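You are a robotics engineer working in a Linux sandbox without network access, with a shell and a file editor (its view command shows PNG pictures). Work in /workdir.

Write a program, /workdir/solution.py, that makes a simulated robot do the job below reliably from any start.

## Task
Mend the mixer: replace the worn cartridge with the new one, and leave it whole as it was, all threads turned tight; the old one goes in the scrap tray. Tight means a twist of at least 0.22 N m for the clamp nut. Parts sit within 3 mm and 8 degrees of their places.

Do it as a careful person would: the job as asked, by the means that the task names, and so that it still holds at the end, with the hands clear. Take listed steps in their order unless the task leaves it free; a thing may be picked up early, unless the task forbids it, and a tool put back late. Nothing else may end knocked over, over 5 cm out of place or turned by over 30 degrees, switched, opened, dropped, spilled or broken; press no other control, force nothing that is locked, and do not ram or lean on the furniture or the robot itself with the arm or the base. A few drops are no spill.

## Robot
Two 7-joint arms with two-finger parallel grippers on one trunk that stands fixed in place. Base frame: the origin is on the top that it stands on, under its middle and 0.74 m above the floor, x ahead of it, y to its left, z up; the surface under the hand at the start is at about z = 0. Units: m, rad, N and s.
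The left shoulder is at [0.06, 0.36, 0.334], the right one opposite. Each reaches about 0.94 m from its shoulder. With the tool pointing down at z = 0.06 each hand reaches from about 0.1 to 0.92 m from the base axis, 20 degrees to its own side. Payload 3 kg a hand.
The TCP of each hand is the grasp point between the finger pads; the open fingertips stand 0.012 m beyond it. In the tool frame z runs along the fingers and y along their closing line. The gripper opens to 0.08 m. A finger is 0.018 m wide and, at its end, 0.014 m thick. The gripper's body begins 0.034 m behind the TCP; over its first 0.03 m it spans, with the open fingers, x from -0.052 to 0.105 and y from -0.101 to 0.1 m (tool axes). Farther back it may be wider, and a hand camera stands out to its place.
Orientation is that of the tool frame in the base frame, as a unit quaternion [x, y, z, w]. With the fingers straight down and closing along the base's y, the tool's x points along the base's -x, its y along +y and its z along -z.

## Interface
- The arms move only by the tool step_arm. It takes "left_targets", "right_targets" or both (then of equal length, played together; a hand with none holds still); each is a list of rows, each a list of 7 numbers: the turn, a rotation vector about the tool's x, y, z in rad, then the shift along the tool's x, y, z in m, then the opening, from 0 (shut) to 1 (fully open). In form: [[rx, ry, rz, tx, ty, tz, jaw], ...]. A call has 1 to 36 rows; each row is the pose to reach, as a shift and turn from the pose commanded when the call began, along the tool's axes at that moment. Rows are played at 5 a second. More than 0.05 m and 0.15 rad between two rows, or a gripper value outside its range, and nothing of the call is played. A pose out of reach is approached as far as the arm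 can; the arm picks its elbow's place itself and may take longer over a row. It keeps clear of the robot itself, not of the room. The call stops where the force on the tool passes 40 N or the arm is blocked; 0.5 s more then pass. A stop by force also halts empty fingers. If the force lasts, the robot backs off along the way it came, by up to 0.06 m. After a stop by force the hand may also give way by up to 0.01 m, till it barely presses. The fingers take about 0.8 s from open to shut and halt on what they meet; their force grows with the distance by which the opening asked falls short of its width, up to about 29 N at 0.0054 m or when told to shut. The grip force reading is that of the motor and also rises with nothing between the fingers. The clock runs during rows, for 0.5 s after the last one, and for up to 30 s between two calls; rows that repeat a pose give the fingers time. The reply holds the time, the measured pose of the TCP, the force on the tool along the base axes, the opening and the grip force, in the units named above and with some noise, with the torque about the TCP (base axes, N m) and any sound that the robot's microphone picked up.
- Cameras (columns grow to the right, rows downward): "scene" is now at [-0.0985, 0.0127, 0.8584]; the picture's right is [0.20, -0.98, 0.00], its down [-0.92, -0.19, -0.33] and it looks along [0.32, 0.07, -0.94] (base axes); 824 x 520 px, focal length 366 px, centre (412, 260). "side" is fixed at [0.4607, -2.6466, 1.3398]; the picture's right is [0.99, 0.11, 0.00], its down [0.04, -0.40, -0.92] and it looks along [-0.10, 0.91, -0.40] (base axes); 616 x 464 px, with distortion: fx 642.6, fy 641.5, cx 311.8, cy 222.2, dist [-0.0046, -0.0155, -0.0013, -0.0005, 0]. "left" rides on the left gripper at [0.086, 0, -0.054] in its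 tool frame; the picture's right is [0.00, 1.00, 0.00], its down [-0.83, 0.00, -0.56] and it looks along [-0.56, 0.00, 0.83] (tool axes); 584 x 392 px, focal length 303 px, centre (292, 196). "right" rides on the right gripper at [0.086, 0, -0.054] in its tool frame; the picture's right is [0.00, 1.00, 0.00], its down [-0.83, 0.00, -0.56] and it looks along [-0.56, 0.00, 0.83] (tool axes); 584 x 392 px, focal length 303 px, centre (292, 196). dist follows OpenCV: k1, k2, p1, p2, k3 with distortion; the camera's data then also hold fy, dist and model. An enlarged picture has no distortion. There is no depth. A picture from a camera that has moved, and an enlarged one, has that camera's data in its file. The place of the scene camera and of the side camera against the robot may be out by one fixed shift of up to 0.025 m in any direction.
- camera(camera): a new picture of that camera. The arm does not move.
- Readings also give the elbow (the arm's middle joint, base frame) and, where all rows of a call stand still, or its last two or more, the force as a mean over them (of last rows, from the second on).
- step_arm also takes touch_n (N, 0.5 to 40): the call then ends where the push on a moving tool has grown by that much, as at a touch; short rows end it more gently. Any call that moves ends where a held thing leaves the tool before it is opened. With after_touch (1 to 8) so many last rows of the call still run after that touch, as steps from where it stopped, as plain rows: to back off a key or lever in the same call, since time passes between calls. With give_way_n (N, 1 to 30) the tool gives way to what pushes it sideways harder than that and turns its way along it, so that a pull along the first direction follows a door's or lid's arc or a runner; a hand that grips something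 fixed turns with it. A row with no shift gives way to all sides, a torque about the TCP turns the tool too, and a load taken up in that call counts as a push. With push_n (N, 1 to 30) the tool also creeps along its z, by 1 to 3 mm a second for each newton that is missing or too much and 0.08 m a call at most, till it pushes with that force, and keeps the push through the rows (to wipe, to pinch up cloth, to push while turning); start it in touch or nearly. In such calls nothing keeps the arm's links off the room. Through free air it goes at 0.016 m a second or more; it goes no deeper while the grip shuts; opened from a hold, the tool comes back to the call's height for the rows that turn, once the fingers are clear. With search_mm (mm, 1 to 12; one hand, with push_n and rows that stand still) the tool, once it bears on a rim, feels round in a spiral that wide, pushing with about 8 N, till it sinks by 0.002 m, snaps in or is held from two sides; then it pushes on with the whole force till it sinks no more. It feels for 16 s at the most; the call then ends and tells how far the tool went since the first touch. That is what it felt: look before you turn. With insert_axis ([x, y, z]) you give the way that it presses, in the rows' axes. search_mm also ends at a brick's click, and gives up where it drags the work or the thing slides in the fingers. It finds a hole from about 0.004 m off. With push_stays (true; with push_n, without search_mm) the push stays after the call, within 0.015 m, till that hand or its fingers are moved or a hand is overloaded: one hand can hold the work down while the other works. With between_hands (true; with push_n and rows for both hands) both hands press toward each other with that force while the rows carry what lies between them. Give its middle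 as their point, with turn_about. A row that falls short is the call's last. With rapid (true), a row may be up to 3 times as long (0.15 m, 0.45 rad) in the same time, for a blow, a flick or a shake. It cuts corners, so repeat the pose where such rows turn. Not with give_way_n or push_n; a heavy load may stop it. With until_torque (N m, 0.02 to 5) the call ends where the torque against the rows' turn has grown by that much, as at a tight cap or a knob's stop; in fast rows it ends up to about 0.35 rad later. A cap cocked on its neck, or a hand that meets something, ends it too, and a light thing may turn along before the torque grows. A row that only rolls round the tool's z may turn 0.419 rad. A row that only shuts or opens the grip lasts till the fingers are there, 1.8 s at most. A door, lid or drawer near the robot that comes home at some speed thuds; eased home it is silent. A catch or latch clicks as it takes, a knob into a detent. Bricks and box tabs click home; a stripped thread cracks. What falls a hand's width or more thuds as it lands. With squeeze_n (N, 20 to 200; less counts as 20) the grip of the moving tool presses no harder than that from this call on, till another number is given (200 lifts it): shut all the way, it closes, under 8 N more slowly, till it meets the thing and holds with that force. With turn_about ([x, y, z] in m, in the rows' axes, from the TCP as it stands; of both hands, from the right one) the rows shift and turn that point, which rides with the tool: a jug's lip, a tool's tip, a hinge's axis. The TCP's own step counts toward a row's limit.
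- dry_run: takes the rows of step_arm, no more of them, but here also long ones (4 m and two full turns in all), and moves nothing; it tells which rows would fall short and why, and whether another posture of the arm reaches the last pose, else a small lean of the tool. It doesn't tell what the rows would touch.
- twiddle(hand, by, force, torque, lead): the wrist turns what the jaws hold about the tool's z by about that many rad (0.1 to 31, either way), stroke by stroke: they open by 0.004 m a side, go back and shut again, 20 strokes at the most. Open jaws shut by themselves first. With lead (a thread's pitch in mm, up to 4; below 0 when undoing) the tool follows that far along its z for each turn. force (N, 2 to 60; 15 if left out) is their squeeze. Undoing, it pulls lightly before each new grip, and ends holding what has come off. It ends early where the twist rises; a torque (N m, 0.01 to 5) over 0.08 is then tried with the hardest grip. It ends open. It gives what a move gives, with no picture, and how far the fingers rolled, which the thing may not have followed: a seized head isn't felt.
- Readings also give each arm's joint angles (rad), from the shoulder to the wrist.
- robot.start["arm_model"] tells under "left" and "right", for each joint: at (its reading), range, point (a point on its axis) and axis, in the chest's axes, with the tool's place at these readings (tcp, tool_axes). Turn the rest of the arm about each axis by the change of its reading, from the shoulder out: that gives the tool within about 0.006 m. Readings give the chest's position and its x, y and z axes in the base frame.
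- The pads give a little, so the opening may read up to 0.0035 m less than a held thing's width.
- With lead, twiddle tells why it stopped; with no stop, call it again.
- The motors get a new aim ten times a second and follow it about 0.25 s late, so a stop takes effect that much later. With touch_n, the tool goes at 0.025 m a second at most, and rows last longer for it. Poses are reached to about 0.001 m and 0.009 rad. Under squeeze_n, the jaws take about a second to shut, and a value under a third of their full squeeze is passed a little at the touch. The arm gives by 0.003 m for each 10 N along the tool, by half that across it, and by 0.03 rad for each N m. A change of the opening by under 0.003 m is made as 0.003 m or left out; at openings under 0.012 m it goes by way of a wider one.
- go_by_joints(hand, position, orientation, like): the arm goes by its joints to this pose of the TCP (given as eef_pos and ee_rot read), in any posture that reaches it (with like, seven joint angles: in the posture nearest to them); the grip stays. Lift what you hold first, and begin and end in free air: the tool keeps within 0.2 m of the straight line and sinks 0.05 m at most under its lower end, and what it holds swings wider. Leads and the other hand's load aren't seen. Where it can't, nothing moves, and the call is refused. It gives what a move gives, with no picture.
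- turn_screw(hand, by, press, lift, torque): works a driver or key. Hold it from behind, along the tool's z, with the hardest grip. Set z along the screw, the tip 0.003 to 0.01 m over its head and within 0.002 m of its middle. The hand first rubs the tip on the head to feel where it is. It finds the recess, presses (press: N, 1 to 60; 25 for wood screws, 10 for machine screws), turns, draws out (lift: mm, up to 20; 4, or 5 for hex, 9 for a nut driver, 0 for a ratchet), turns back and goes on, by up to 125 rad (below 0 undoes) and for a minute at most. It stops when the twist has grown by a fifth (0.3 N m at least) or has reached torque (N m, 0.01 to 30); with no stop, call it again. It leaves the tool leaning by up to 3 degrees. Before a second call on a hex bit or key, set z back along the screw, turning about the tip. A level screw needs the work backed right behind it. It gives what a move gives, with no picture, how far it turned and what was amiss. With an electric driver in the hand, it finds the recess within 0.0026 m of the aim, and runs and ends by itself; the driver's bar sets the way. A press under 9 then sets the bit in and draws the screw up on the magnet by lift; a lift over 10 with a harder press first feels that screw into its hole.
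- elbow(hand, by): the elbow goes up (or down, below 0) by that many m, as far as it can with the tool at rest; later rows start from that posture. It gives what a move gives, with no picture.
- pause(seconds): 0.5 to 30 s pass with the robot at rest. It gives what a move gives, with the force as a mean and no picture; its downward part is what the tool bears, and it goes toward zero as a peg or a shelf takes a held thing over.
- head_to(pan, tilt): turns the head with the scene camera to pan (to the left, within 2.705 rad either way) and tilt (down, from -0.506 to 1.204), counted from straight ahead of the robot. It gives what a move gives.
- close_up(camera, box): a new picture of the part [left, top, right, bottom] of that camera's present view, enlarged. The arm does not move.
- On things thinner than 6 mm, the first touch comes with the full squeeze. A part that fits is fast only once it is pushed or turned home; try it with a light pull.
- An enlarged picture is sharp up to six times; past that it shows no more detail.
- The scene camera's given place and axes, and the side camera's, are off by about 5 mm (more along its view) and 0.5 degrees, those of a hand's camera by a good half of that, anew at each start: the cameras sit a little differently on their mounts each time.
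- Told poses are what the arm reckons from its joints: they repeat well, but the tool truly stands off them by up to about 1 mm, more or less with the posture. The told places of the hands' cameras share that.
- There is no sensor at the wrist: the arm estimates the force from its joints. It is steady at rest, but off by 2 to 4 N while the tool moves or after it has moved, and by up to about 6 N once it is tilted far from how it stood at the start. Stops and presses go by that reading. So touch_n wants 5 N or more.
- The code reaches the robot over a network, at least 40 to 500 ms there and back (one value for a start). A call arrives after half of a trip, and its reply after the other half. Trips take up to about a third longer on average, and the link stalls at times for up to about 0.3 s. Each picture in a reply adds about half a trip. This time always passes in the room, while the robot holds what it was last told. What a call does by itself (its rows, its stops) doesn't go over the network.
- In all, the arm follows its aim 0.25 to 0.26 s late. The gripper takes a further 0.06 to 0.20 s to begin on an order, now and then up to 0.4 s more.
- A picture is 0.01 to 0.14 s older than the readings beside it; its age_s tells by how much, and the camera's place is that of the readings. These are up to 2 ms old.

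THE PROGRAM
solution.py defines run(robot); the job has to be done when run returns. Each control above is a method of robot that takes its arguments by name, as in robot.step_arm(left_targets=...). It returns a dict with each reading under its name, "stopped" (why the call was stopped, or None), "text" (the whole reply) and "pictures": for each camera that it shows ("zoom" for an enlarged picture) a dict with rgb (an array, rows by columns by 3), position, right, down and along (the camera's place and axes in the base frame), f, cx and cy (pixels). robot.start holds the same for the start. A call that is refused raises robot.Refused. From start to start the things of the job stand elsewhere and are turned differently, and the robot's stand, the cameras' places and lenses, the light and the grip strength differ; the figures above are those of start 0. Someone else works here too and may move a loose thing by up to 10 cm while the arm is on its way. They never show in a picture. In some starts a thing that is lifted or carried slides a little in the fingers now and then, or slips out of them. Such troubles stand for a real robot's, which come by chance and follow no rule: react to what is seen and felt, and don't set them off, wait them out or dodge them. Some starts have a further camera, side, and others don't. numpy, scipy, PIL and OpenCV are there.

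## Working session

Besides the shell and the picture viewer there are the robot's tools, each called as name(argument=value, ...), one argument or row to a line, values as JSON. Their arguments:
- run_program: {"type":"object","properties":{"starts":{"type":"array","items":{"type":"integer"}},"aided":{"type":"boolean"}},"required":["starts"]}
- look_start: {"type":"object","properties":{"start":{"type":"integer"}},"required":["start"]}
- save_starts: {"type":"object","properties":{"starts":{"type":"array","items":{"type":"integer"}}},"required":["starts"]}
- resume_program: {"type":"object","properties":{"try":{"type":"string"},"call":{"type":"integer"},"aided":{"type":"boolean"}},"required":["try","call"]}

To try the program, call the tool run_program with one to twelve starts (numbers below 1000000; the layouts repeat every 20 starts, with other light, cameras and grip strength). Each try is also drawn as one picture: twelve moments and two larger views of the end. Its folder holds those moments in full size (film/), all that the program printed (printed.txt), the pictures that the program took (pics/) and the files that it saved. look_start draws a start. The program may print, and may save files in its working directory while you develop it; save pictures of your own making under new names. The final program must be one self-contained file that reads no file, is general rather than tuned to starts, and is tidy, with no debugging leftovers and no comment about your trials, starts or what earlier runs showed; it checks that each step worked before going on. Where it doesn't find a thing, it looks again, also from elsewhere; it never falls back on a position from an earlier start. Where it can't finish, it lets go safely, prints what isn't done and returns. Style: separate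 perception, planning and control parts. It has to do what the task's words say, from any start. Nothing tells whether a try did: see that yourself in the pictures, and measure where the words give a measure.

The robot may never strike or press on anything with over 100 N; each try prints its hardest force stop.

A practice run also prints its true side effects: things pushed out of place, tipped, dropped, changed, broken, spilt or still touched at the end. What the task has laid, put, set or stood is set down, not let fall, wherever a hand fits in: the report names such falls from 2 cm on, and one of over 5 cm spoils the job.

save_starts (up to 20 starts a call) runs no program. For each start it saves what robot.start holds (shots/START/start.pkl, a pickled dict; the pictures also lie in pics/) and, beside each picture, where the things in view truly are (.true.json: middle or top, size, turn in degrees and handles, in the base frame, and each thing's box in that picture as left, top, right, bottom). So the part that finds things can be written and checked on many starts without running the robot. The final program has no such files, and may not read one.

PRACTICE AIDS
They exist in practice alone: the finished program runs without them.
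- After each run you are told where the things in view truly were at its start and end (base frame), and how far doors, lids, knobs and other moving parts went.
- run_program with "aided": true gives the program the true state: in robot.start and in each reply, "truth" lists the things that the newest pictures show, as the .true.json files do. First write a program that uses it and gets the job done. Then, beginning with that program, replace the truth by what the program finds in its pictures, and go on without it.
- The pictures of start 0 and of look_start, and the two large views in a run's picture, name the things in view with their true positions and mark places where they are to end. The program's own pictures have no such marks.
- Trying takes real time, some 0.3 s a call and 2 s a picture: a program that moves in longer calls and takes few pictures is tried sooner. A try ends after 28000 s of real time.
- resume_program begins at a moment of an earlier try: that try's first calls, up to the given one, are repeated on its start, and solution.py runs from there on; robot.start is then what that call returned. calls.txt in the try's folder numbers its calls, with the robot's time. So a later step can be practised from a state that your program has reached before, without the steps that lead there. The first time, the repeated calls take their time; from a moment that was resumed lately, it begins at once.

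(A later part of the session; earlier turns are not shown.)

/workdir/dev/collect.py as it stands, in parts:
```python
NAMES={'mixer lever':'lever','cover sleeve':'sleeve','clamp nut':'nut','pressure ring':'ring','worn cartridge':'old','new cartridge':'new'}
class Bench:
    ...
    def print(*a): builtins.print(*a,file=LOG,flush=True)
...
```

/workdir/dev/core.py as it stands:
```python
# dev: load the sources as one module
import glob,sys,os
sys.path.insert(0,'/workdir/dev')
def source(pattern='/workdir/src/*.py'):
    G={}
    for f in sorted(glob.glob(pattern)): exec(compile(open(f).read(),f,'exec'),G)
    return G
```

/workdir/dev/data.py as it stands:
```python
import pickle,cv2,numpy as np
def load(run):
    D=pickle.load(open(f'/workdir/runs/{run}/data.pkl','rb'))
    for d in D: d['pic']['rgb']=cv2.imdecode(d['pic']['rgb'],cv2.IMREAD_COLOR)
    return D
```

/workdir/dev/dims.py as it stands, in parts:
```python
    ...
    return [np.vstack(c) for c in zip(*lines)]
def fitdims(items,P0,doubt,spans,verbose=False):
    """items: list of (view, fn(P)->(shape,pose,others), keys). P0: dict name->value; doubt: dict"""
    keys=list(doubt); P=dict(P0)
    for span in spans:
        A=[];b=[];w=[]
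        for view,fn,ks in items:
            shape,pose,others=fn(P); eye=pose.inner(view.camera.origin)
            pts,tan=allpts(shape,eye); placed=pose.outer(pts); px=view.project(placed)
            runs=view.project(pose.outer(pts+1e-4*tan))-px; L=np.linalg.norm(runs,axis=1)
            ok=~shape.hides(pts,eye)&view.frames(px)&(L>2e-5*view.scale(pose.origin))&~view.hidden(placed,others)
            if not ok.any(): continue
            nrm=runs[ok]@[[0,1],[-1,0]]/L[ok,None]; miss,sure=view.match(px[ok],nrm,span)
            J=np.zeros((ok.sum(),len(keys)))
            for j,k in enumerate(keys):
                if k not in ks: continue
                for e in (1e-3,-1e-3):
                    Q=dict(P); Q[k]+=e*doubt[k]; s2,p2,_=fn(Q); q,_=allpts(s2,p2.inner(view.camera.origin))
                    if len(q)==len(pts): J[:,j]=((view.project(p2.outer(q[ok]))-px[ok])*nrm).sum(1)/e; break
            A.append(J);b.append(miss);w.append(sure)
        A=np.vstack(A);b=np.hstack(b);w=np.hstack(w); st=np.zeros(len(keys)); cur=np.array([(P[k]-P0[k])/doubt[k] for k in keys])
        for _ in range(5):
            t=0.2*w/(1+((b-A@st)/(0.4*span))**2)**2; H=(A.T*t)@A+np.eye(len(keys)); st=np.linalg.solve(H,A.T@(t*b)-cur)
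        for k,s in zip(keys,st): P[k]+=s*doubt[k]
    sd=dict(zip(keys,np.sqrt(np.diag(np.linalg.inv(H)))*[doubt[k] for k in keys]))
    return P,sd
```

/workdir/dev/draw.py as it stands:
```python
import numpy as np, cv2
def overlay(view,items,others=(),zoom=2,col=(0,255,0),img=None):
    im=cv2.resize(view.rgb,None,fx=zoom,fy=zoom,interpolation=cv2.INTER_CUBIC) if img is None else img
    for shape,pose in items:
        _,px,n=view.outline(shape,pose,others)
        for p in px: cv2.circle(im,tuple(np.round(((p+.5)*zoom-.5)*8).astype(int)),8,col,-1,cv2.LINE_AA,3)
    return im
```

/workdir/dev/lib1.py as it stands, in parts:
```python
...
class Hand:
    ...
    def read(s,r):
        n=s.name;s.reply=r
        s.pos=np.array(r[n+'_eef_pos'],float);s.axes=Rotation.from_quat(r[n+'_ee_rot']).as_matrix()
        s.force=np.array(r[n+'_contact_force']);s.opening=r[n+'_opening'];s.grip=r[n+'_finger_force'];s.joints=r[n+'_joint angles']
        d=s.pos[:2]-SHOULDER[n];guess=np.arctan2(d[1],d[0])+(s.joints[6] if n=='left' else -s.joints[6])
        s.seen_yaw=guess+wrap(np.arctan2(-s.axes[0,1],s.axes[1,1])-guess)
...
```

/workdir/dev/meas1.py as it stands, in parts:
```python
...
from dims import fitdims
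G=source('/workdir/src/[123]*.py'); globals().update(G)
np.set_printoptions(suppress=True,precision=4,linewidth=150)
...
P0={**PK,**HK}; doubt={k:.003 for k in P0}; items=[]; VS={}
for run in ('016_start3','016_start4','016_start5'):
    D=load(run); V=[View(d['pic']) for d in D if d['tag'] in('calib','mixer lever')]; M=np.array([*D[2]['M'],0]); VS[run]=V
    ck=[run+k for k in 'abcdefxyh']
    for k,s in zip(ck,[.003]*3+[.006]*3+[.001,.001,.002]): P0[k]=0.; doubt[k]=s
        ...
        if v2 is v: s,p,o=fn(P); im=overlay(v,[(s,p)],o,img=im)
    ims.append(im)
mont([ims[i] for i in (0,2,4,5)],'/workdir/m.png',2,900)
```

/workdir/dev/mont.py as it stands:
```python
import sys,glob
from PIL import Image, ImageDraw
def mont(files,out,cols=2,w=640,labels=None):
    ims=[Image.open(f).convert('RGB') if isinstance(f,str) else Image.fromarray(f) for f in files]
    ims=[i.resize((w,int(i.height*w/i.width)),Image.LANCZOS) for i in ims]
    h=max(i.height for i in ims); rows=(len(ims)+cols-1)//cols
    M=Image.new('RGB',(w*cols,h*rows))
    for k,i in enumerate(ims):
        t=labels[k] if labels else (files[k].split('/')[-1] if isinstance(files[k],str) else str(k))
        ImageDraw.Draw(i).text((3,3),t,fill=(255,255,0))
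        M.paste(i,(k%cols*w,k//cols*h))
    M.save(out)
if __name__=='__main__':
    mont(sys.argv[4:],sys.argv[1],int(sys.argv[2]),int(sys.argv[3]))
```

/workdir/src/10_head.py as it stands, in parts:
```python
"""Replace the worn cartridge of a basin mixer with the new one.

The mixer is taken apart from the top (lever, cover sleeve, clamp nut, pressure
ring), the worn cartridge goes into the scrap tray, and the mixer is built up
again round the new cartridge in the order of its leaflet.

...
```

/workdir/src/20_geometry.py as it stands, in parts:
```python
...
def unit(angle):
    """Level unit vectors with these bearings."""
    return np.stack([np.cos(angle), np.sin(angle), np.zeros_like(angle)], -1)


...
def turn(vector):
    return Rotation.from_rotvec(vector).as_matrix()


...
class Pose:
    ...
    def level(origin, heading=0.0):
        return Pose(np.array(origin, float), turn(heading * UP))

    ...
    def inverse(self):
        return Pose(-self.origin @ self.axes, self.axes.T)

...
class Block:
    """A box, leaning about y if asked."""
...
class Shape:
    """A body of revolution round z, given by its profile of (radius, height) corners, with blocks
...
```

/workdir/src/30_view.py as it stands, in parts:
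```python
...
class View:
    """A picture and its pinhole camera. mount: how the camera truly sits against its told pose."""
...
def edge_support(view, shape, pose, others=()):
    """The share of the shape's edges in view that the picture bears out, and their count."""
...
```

View /workdir/m.png

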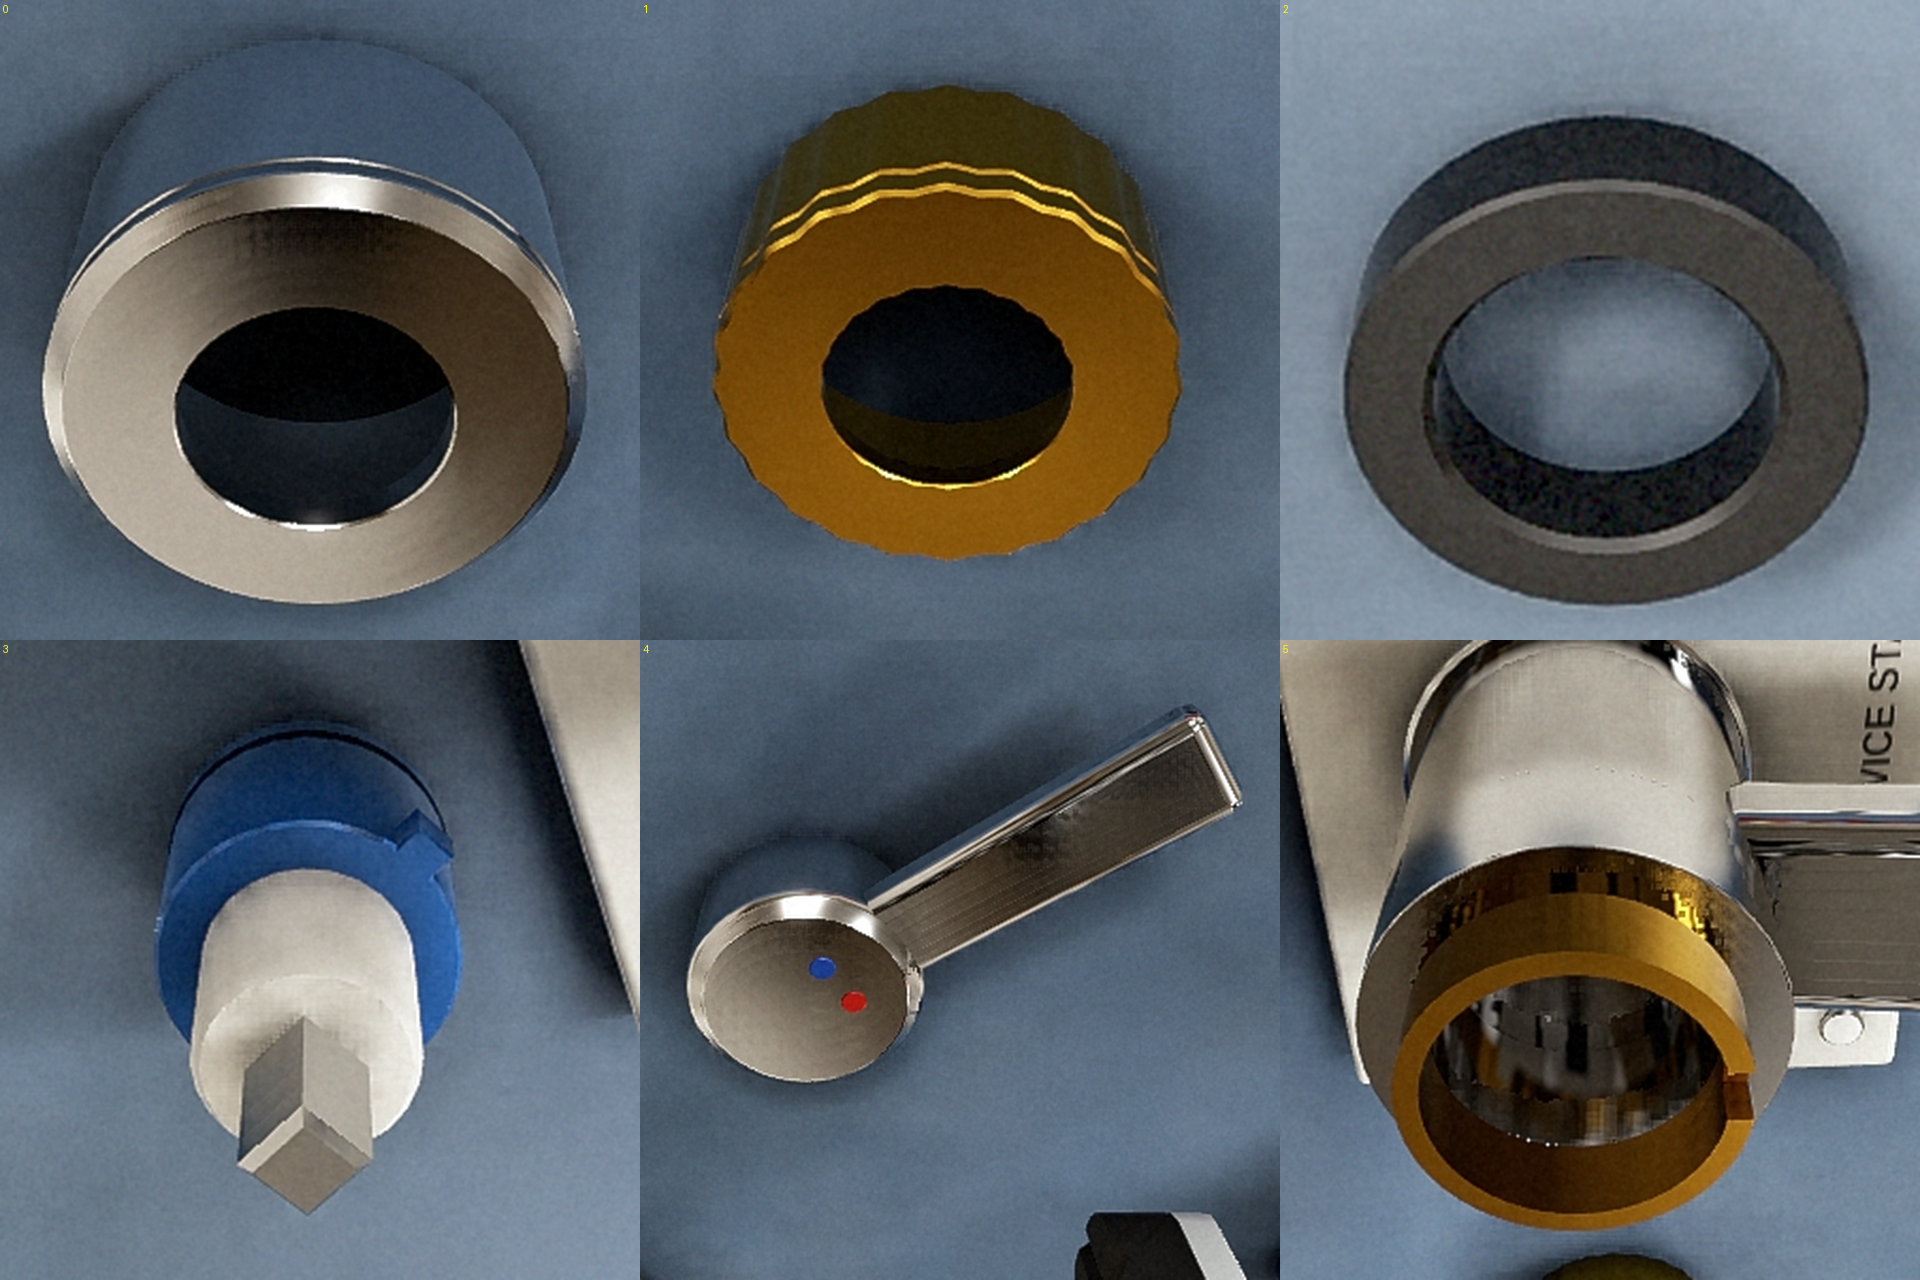

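```bash
cd /workdir && cat > dev/meas2.py <<'P'
from core import source
import numpy as np, cv2, pickle
from functools import lru_cache
from data import load
from mont import mont
from draw import overlay
from dims import fitdims
G=source('/workdir/src/[123]*.py'); globals().update(G)
np.set_printoptions(suppress=True,precision=4,linewidth=150)
sp=.001
DIM={
'plate':(dict(x0=-.0495,x1=.062,y=.0695,t=.012,sx0=-.0375,sx1=.050,sy=.0578,sz=.014,sr=.0044),lambda x0,x1,y,t,sx0,sx1,sy,sz,sr:Shape(blocks=[Block((x0,-y,t-1e-5),(x1,y,t))],marks=[(a,b,sz,sr) for a in (sx0,sx1) for b in (-sy,sy)],spacing=.0015)),
'lever':(dict(R=.0235,zc=.029,r=.0198,H=.032,dx=.008,dy=.005,dr=.0024,dz=.0325,hx=.082,hy=.0105,hz=.025),lambda R,zc,r,H,dx,dy,dr,dz,hx,hy,hz:Shape([(0,0),(R,0),(R,zc),(r,H),(0,H)],marks=[(dx,dy,dz,dr),(dx,-dy,dz,dr)],spacing=sp)),
'sleeve':(dict(R=.027,zc=.029,r=.024,H=.032,h=.013,ri=.025),lambda R,zc,r,H,h,ri:Shape([(ri,0),(R,0),(R,zc),(r,H),(h,H),(h,H-.003),(ri,H-.003)],spacing=sp)),
'nut':(dict(R=.0238,zc=.021,r=.023,H=.022,h=.0125,ri=.0215),lambda R,zc,r,H,h,ri:Shape([(ri,0),(R,0),(R,zc),(r,H),(h,H),(h,H-.003),(ri,H-.003)],spacing=sp)),
'ring':(dict(R=.0185,H=.010,h=.012),lambda R,H,h:Shape([(h,0),(R,0),(R,H),(h,H)],spacing=sp)),
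'cart':(dict(R=.0175,H=.032,r=.0116,N=.054,s=.0045,S=.0715,tx=.0205,ty=.0028,tz=.027),lambda R,H,r,N,s,S,tx,ty,tz:Shape([(0,0),(R,0),(R,H),(r,H),(r,N),(0,N)],[Block((-s,-s,N),(s,s,S)),Block((.016,-ty,tz),(tx,ty,H))],spacing=sp)),
'collar':(dict(R=.027,z=.088,r=.021,H=.100,h=.018),lambda R,z,r,H,h:Shape([(0,.02),(R,.02),(R,z),(r,z),(r,H),(h,H),(h,.068),(0,.068)],spacing=sp)),
}
P0={};doubt={}
for n,(d,f) in DIM.items():
    for k,v in d.items(): P0[n+'.'+k]=v; doubt[n+'.'+k]=.002
for k in('ring.R','ring.H','sleeve.H','nut.H','cart.R','sleeve.R'): doubt[k]=.00003
del doubt['lever.hx'],doubt['lever.hy'],doubt['lever.hz']
@lru_cache(500)
def mk(n,vals): return DIM[n][1](*vals)
def shape(P,n): return mk(n,tuple(P[n+'.'+k] for k in DIM[n][0]))
def keys(n): return [n+'.'+k for k in DIM[n][0]]
spout=Shape(blocks=[Block((0,-.018,.05),(.1,.018,.08))])
body=Shape([(0,.01),(.029,.01),(.028,.12),(.024,.123),(.024,.155),(0,.155)],[Block((0,-.018,.05),(.1,.018,.08)),Block((0,-.012,.14),(.083,.012,.155))])
low=Shape([(0,.01),(.029,.01),(.028,.1),(.013,.1),(.013,.14),(0,.14)],[Block((0,-.018,.05),(.1,.018,.08))])
handle=Shape(blocks=[Block((.02,-.0115,.02),(.083,.0115,.027))])
old=pickle.load(open('cal.pkl','rb')); items=[]; tags=[]; init={}
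SEAT=dict(lever=.123,sleeve=.088,nut=.092,ring=.1,old=.068)
NAMES={'lever':'mixer lever','sleeve':'cover sleeve','nut':'clamp nut','ring':'pressure ring','old':'worn cartridge','new':'new cartridge'}
for run in ('016_start3','016_start4','016_start5'):
    D=load(run); M=np.array([*D[2]['M'],0])
    ck=[run+k for k in 'abcdef']; mk_=[run+k for k in 'xyh']
    for k,s in zip(ck+mk_,[.003]*3+[.006]*3+[.001,.001,.002]): P0[k]=0.; doubt[k]=s
    def corr(P,v,ck=ck): n=np.array([P[k] for k in ck]); return v.told@Pose(n[:3],turn(n[3:6])).inverse()@v.told.inverse()
    def po(P,v,z,mk_=mk_,M=M,corr=corr): return corr(P,v)@Pose.level(M+[P[mk_[0]],P[mk_[1]],z],np.pi+P[mk_[2]])
    for i,d in enumerate(D):
        if d['cam']!='right': continue
        v=View(d['pic']); tag=d['tag'].split()
        if tag[0] in('calib','mixer'):
            top='lever' if tag[0]=='calib' else tag[1]
            items.append((v,lambda P,v=v,po=po,o=(body if top=='lever' else low):(shape(P,'plate'),po(P,v,0),[(o,po(P,v,0))]),ck+mk_+keys('plate'))); tags.append((run,i,'plate'))
            sn={'old':'cart','none':'collar'}.get(top,top); zk=run+'z'+top; P0[zk]=SEAT.get(top,0); doubt[zk]=.0003 if top!='none' else 1e-5
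            def fn(P,v=v,po=po,sn=sn,zk=zk,top=top):
                o=[(spout,po(P,v,0))]
                if top=='lever': o.append((handle,po(P,v,.123)))
                if top in('sleeve','nut','ring'): o.append((shape(P,'cart'),po(P,v,.068)))
                if top=='old': o.append((shape(P,'collar'),po(P,v,0)))
                return shape(P,sn),po(P,v,P[zk]),o
            items.append((v,fn,ck+mk_+keys(sn)+[zk])); tags.append((run,i,top))
        elif tag[0]=='table':
            t=[t for t in d['truth'] if t['name']==NAMES[tag[1]]]
            if not t or i in(29,30): continue
            t=t[0]; h=np.radians(t['yaw']-90); c=np.array([*t['centre'][:2],0])-unit(h)*{'lever':.0298,'new':.0015,'old':.0015}.get(tag[1],0)
            pk=[run+tag[1]+k for k in 'xyh']; sn={'old':'cart','new':'cart'}.get(tag[1],tag[1])
            for k,s in zip(pk,(.001,.001,.01)): P0[k]=0; doubt[k]=s
            def fn(P,v=v,corr=corr,pk=pk,c=c,h=h,sn=sn):
                p=corr(P,v)@Pose.level(c+[P[pk[0]],P[pk[1]],0],h+P[pk[2]])
                return shape(P,sn),p,[(handle,p)] if sn=='lever' else []
            items.append((v,fn,ck+pk+keys(sn))); tags.append((run,i,tag[1]))
dims=[k for k in doubt if '.' in k]
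P,sd=fitdims(items,P0,{k:(1e-5 if '.' in k else s) for k,s in doubt.items()},(16,12,10,8))
import dims as DM
def go(Pstart,spans):
    # keep priors centred on P0 while starting at Pstart
    return DM.fitdims(items,P0,doubt,spans,start=Pstart)
P,sd=go(P,(8,6,6,4,4,3,3,2,2))
for n in DIM: print(n,{k:round(float(P[n+'.'+k])*1000,2) for k in DIM[n][0]})
for run in ('016_start3','016_start4','016_start5'): print(run,np.array([P[run+k] for k in 'abcdefxyh']),{k[10:]:round(float(P[k]),4) for k in P if k.startswith(run) and len(k)>11})
print([(t[0][-1],t[1],t[2],round(edge_support(v,*fn(P))[0],2)) for (v,fn,_),t in zip(items,tags)])
pickle.dump(P,open('cal2.pkl','wb'))
ims=[]
for want in (10,15,17,22,24,28,35,8,46):
    im=None
    for (v,fn,_),t in zip(items,tags):
        if t[:2]==('016_start4',want): s,p,o=fn(P); im=overlay(v,[(s,p)],o,img=im)
    ims.append(im[20:760,214:954])
mont(ims,'/workdir/m.png',3,620)
P
sed -i 's/def fitdims(items,P0,doubt,spans,verbose=False)/def fitdims(items,P0,doubt,spans,start=None)/; s/keys=list(doubt); P=dict(P0)/keys=list(doubt); P=dict(start or P0)/' dev/dims.py
cd dev && time python3 meas2.py
```

```text
plate {'x0': -50.2, 'x1': 62.45, 'y': 70.17, 't': 8.5, 'sx0': -37.92, 'sx1': 50.1, 'sy': 58.08, 'sz': 11.38, 'sr': 4.49}
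lever {'R': 23.54, 'zc': 23.88, 'r': 19.77, 'H': 27.1, 'dx': 7.94, 'dy': 4.97, 'dr': 2.42, 'dz': 27.15, 'hx': 82.0, 'hy': 10.5, 'hz': 25.0}
sleeve {'R': 27.09, 'zc': 29.86, 'r': 25.06, 'H': 32.01, 'h': 13.95, 'ri': 25.36}
nut {'R': 23.8, 'zc': 21.42, 'r': 23.43, 'H': 21.99, 'h': 12.79, 'ri': 21.59}
ring {'R': 18.51, 'H': 10.0, 'h': 12.87}
cart {'R': 17.46, 'H': 31.41, 'r': 11.95, 'N': 52.17, 's': 4.5, 'S': 70.23, 'tx': 20.69, 'ty': 2.6, 'tz': 26.54}
collar {'R': 26.65, 'z': 87.98, 'r': 20.79, 'H': 99.85, 'h': 17.75}
016_start3 [-0.0017  0.0029 -0.0011  0.0028 -0.0015 -0.005  -0.0005  0.      0.0003] {'zlever': 0.123, 'newx': -0.0002, 'newy': 0.0003, 'newh': 0.0002}
016_start4 [ 0.0011 -0.0032 -0.0012  0.0066  0.004  -0.0097 -0.0004  0.      0.0035] {'zlever': 0.123, 'newx': -0.0008, 'newy': -0.0004, 'newh': -0.0018, 'leverx': -0.0009, 'levery': 0.0003, 'leverh': 0.0009, 'zsleeve': 0.088, 'sleevex': -0.0006, 'sleevey': 0.0005, 'sleeveh': -0.0, 'znut': 0.0919, 'nutx': -0.0015, 'nuty': -0.0002, 'nuth': 0.0, 'zring': 0.0999, 'ringx': -0.0041, 'ringy': -0.0039, 'ringh': -0.0, 'zold': 0.068, 'oldx': -0.0003, 'oldy': 0.0002, 'oldh': 0.0086, 'znone': 0.0}
016_start5 [-0.0022  0.0004  0.0013  0.002   0.0001  0.0031 -0.0001 -0.0006 -0.0012] {'zlever': 0.1225}
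[('3', 2, 'plate', 0.95), ('3', 2, 'lever', 0.83), ('3', 3, 'plate', 0.93), ('3', 3, 'lever', 0.74), ('3', 4, 'plate', 0.84), ('3', 4, 'lever', 0.67), ('3', 5, 'plate', 0.66), ('3', 5, 'lever', 0.83), ('3', 6, 'plate', 0.75), ('3', 6, 'lever', 0.73), ('3', 7, 'new', 0.59), ('3', 8, 'new', 0.57), ('3', 9, 'new', 0.69), ('3', 10, 'plate', 0.91), ('3', 10, 'lever', 0.74), ('3', 11, 'plate', 0.86), ('3', 11, 'lever', 0.8), ('4', 2, 'plate', 0.92), ('4', 2, 'lever', 0.68), ('4', 3, 'plate', 0.94), ('4', 3, 'lever', 0.79), ('4', 4, 'plate', 0.82), ('4', 4, 'lever', 0.66), ('4', 5, 'plate', 0.78), ('4', 5, 'lever', 0.74), ('4', 6, 'plate', 0.78), ('4', 6, 'lever', 0.62), ('4', 7, 'new', 0.6), ('4', 8, 'new', 0.59), ('4', 9, 'new', 0.63), ('4', 10, 'plate', 0.48), ('4', 10, 'lever', 0.48), ('4', 11, 'plate', 0.9), ('4', 11, 'lever', 0.79), ('4', 14, 'lever', 0.46), ('4', 15, 'lever', 0.58), ('4', 16, 'lever', 0.65), ('4', 17, 'plate', 0.58), ('4', 17, 'sleeve', 0.6), ('4', 18, 'plate', 0.79), ('4', 18, 'sleeve', 0.61), ('4', 21, 'sleeve', 0.65), ('4', 22, 'sleeve', 0.64), ('4', 23, 'sleeve', 0.6), ('4', 24, 'plate', 0.85), ('4', 24, 'nut', 0.54), ('4', 25, 'plate', 0.79), ('4', 25, 'nut', 0.57), ('4', 28, 'nut', 0.59), ('4', 31, 'plate', 0.92), ('4', 31, 'ring', 0.48), ('4', 32, 'plate', 0.8), ('4', 32, 'ring', 0.46), ('4', 35, 'ring', 0.09), ('4', 36, 'ring', 0.19), ('4', 37, 'ring', 0.08), ('4', 38, 'plate', 0.89), ('4', 38, 'old', 0.44), ('4', 39, 'plate', 0.93), ('4', 39, 'old', 0.47), ('4', 42, 'old', 0.62), ('4', 43, 'old', 0.63), ('4', 44, 'old', 0.63), ('4', 45, 'plate', 0.7), ('4', 45, 'none', 0.67), ('4', 46, 'plate', 0.95), ('4', 46, 'none', 0.7), ('5', 2, 'plate', 0.91), ('5', 2, 'lever', 0.71), ('5', 3, 'plate', 0.94), ('5', 3, 'lever', 0.73), ('5', 4, 'plate', 0.76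), ('5', 4, 'lever', 0.58), ('5', 5, 'plate', 0.83), ('5', 5, 'lever', 0.69), ('5', 6, 'plate', 0.85), ('5', 6, 'lever', 0.6)]
real	0m12.434s
user	0m14.330s
sys	0m0.518s
```

View /workdir/m.png

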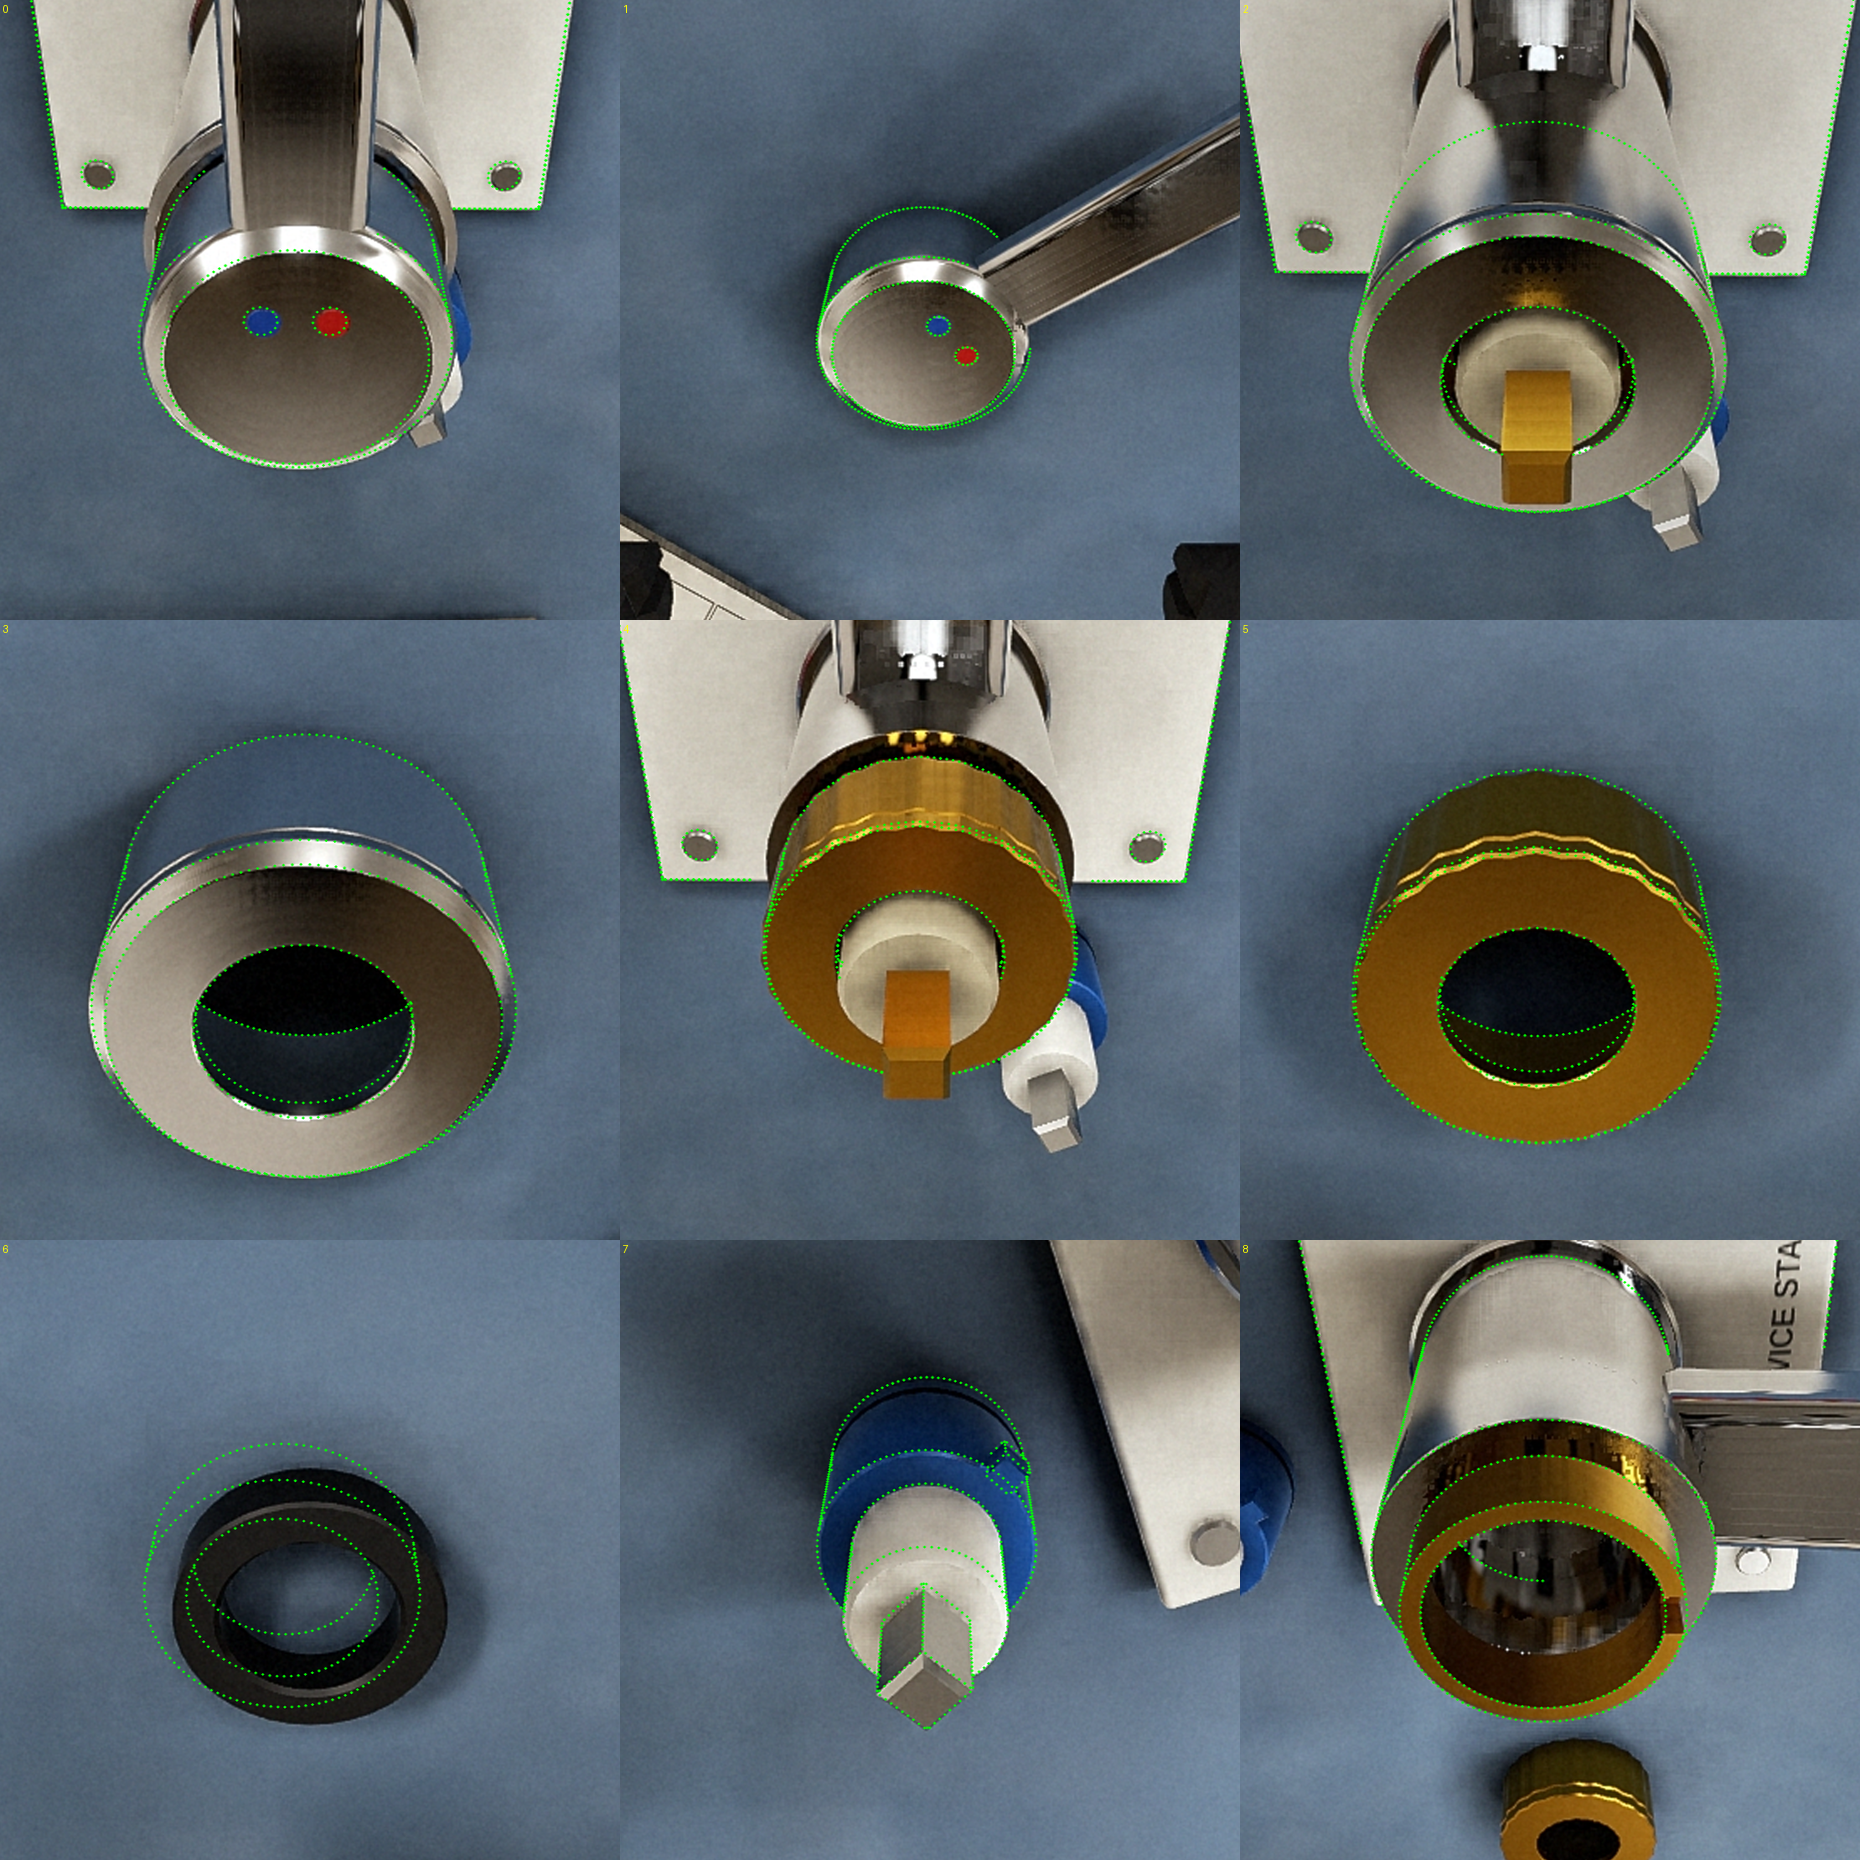

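```bash
cd /workdir/dev && python3 - <<'P'
s=open('meas2.py').read()
s=s.replace("'lever':(dict(R=.0235,zc=.029,r=.0198,H=.032,dx=.008,dy=.005,dr=.0024,dz=.0325,hx=.082,hy=.0105,hz=.025),lambda R,zc,r,H,dx,dy,dr,dz,hx,hy,hz:Shape([(0,0),(R,0),(R,zc),(r,H),(0,H)],marks=",
"'lever':(dict(R=.0235,zc=.024,r=.0198,H=.027,dx=.008,dy=.005,dr=.0024,dz=.0272,hx=.082,hy=.0108,hz=.0275,hb=.020,lean=-.012),lambda R,zc,r,H,dx,dy,dr,dz,hx,hy,hz,hb,lean:Shape([(0,0),(R,0),(R,zc),(r,H),(0,H)],[Block((.018,-hy,hb),(hx,hy,hz),lean*10)],marks=")
s=s.replace("del doubt['lever.hx'],doubt['lever.hy'],doubt['lever.hz']","")
s=s.replace("if top=='lever': o.append((handle,po(P,v,.123)))","pass").replace("[(handle,p)] if sn=='lever' else []","[]")
s=s.replace("x0=-.0495,x1=.062,y=.0695,t=.012,sx0=-.0375,sx1=.050,sy=.0578,sz=.014,sr=.0044","x0=-.05,x1=.062,y=.07,t=.009,sx0=-.038,sx1=.050,sy=.058,sz=.0114,sr=.0045")
s=s.replace("R=.027,zc=.029,r=.024,H=.032,h=.013,ri=.025","R=.027,zc=.030,r=.025,H=.032,h=.014,ri=.0254").replace("H=.010,h=.012)","H=.010,h=.0127)").replace("r=.0116,N=.054,s=.0045,S=.0715","r=.012,N=.054,s=.0045,S=.0705")
s=s.replace("'collar':(","'spout':(dict(x=.1,y=.014,z0=.045,z1=.062,lean=-.01),lambda x,y,z0,z1,lean:Shape(blocks=[Block((.02,-y,z0),(x,y,z1),lean*10)],spacing=.0015)),\n'collar':(")
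s=s.replace("dims=[k for k","""        if tag[0] in('calib','mixer'):
            items.append((v,lambda P,v=v,po=po,top=top:(shape(P,'spout'),po(P,v,0),[(shape(P,'collar'),po(P,v,0))]+([(shape(P,'lever'),po(P,v,.123)),(shape(P,'sleeve'),po(P,v,.088))] if top=='lever' else [])),keys('spout'))); tags.append((run,i,'spout'))
for k in keys('spout'): doubt[k]=.006
dims=[k for k""")
s=s.replace("P,sd=fitdims(items,P0,{k:(1e-5 if '.' in k else s) for k,s in doubt.items()},(16,12,10,8))","""P=dict(P0); old=pickle.load(open('cal2.pkl','rb')); P.update({k:v for k,v in old.items() if '.' not in k and 'ring' not in k})
P,sd=fitdims(items,P,{k:doubt[k] for k in keys('spout')},(25,20,16,12,10,8,6),start=P); P0.update({k:P[k] for k in keys('spout')})""").replace("(8,6,6,4,4,3,3,2,2)","(4,4,3,3,3,2,2,2)").replace("pickle.dump(P,open('cal2.pkl'","pickle.dump(P,open('cal3.pkl'")
s=s.replace("print([(t[0][-1],t[1],t[2],round(edge_support(v,*fn(P))[0],2)) for (v,fn,_),t in zip(items,tags)])","")
s=s.replace("(10,15,17,22,24,28,35,8,46)","(2,3,6,15,35,8)").replace("ims.append(im[20:760,214:954])","ims.append(im)").replace("3,620)","2,900)")
open('meas3.py','w').write(s)
P
time python3 meas3.py
```

```text
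plate {'x0': -50.2, 'x1': 62.5, 'y': 70.22, 't': 8.35, 'sx0': -37.92, 'sx1': 50.15, 'sy': 58.11, 'sz': 11.21, 'sr': 4.5}
lever {'R': 23.53, 'zc': 23.8, 'r': 19.76, 'H': 27.06, 'dx': 7.95, 'dy': 4.97, 'dr': 2.42, 'dz': 27.07, 'hx': 82.54, 'hy': 9.74, 'hz': 26.15, 'hb': 16.78, 'lean': -13.31}
sleeve {'R': 27.09, 'zc': 29.89, 'r': 25.06, 'H': 32.01, 'h': 13.92, 'ri': 25.37}
nut {'R': 23.87, 'zc': 21.15, 'r': 23.3, 'H': 22.0, 'h': 12.96, 'ri': 21.33}
ring {'R': 18.51, 'H': 10.0, 'h': 12.92}
cart {'R': 17.46, 'H': 31.44, 'r': 11.95, 'N': 52.21, 's': 4.5, 'S': 70.28, 'tx': 20.69, 'ty': 2.6, 'tz': 26.57}
spout {'x': 97.21, 'y': 15.4, 'z0': 54.59, 'z1': 65.18, 'lean': -14.88}
collar {'R': 26.64, 'z': 88.0, 'r': 20.79, 'H': 99.86, 'h': 17.75}
016_start3 [-0.0018  0.003  -0.0011  0.0033 -0.0011 -0.0052 -0.0005  0.     -0.0007] {'zlever': 0.1231, 'newx': -0.0002, 'newy': 0.0003, 'newh': 0.0003}
016_start4 [ 0.0011 -0.0031 -0.0012  0.0071  0.0042 -0.0097 -0.0004  0.0001  0.0031] {'zlever': 0.123, 'newx': -0.0008, 'newy': -0.0004, 'newh': -0.0016, 'leverx': -0.0009, 'levery': 0.0003, 'leverh': -0.0021, 'zsleeve': 0.088, 'sleevex': -0.0006, 'sleevey': 0.0006, 'sleeveh': -0.0, 'znut': 0.0921, 'nutx': -0.0012, 'nuty': -0.0002, 'nuth': 0.0, 'zring': 0.0999, 'ringx': -0.0003, 'ringy': -0.0, 'ringh': -0.0, 'zold': 0.068, 'oldx': -0.0003, 'oldy': 0.0002, 'oldh': 0.0087, 'znone': 0.0}
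016_start5 [-0.0022  0.0006  0.0014  0.0027  0.0002  0.003  -0.0001 -0.0006 -0.0019] {'zlever': 0.1226}
real	0m12.914s
user	0m14.202s
sys	0m0.407s
```

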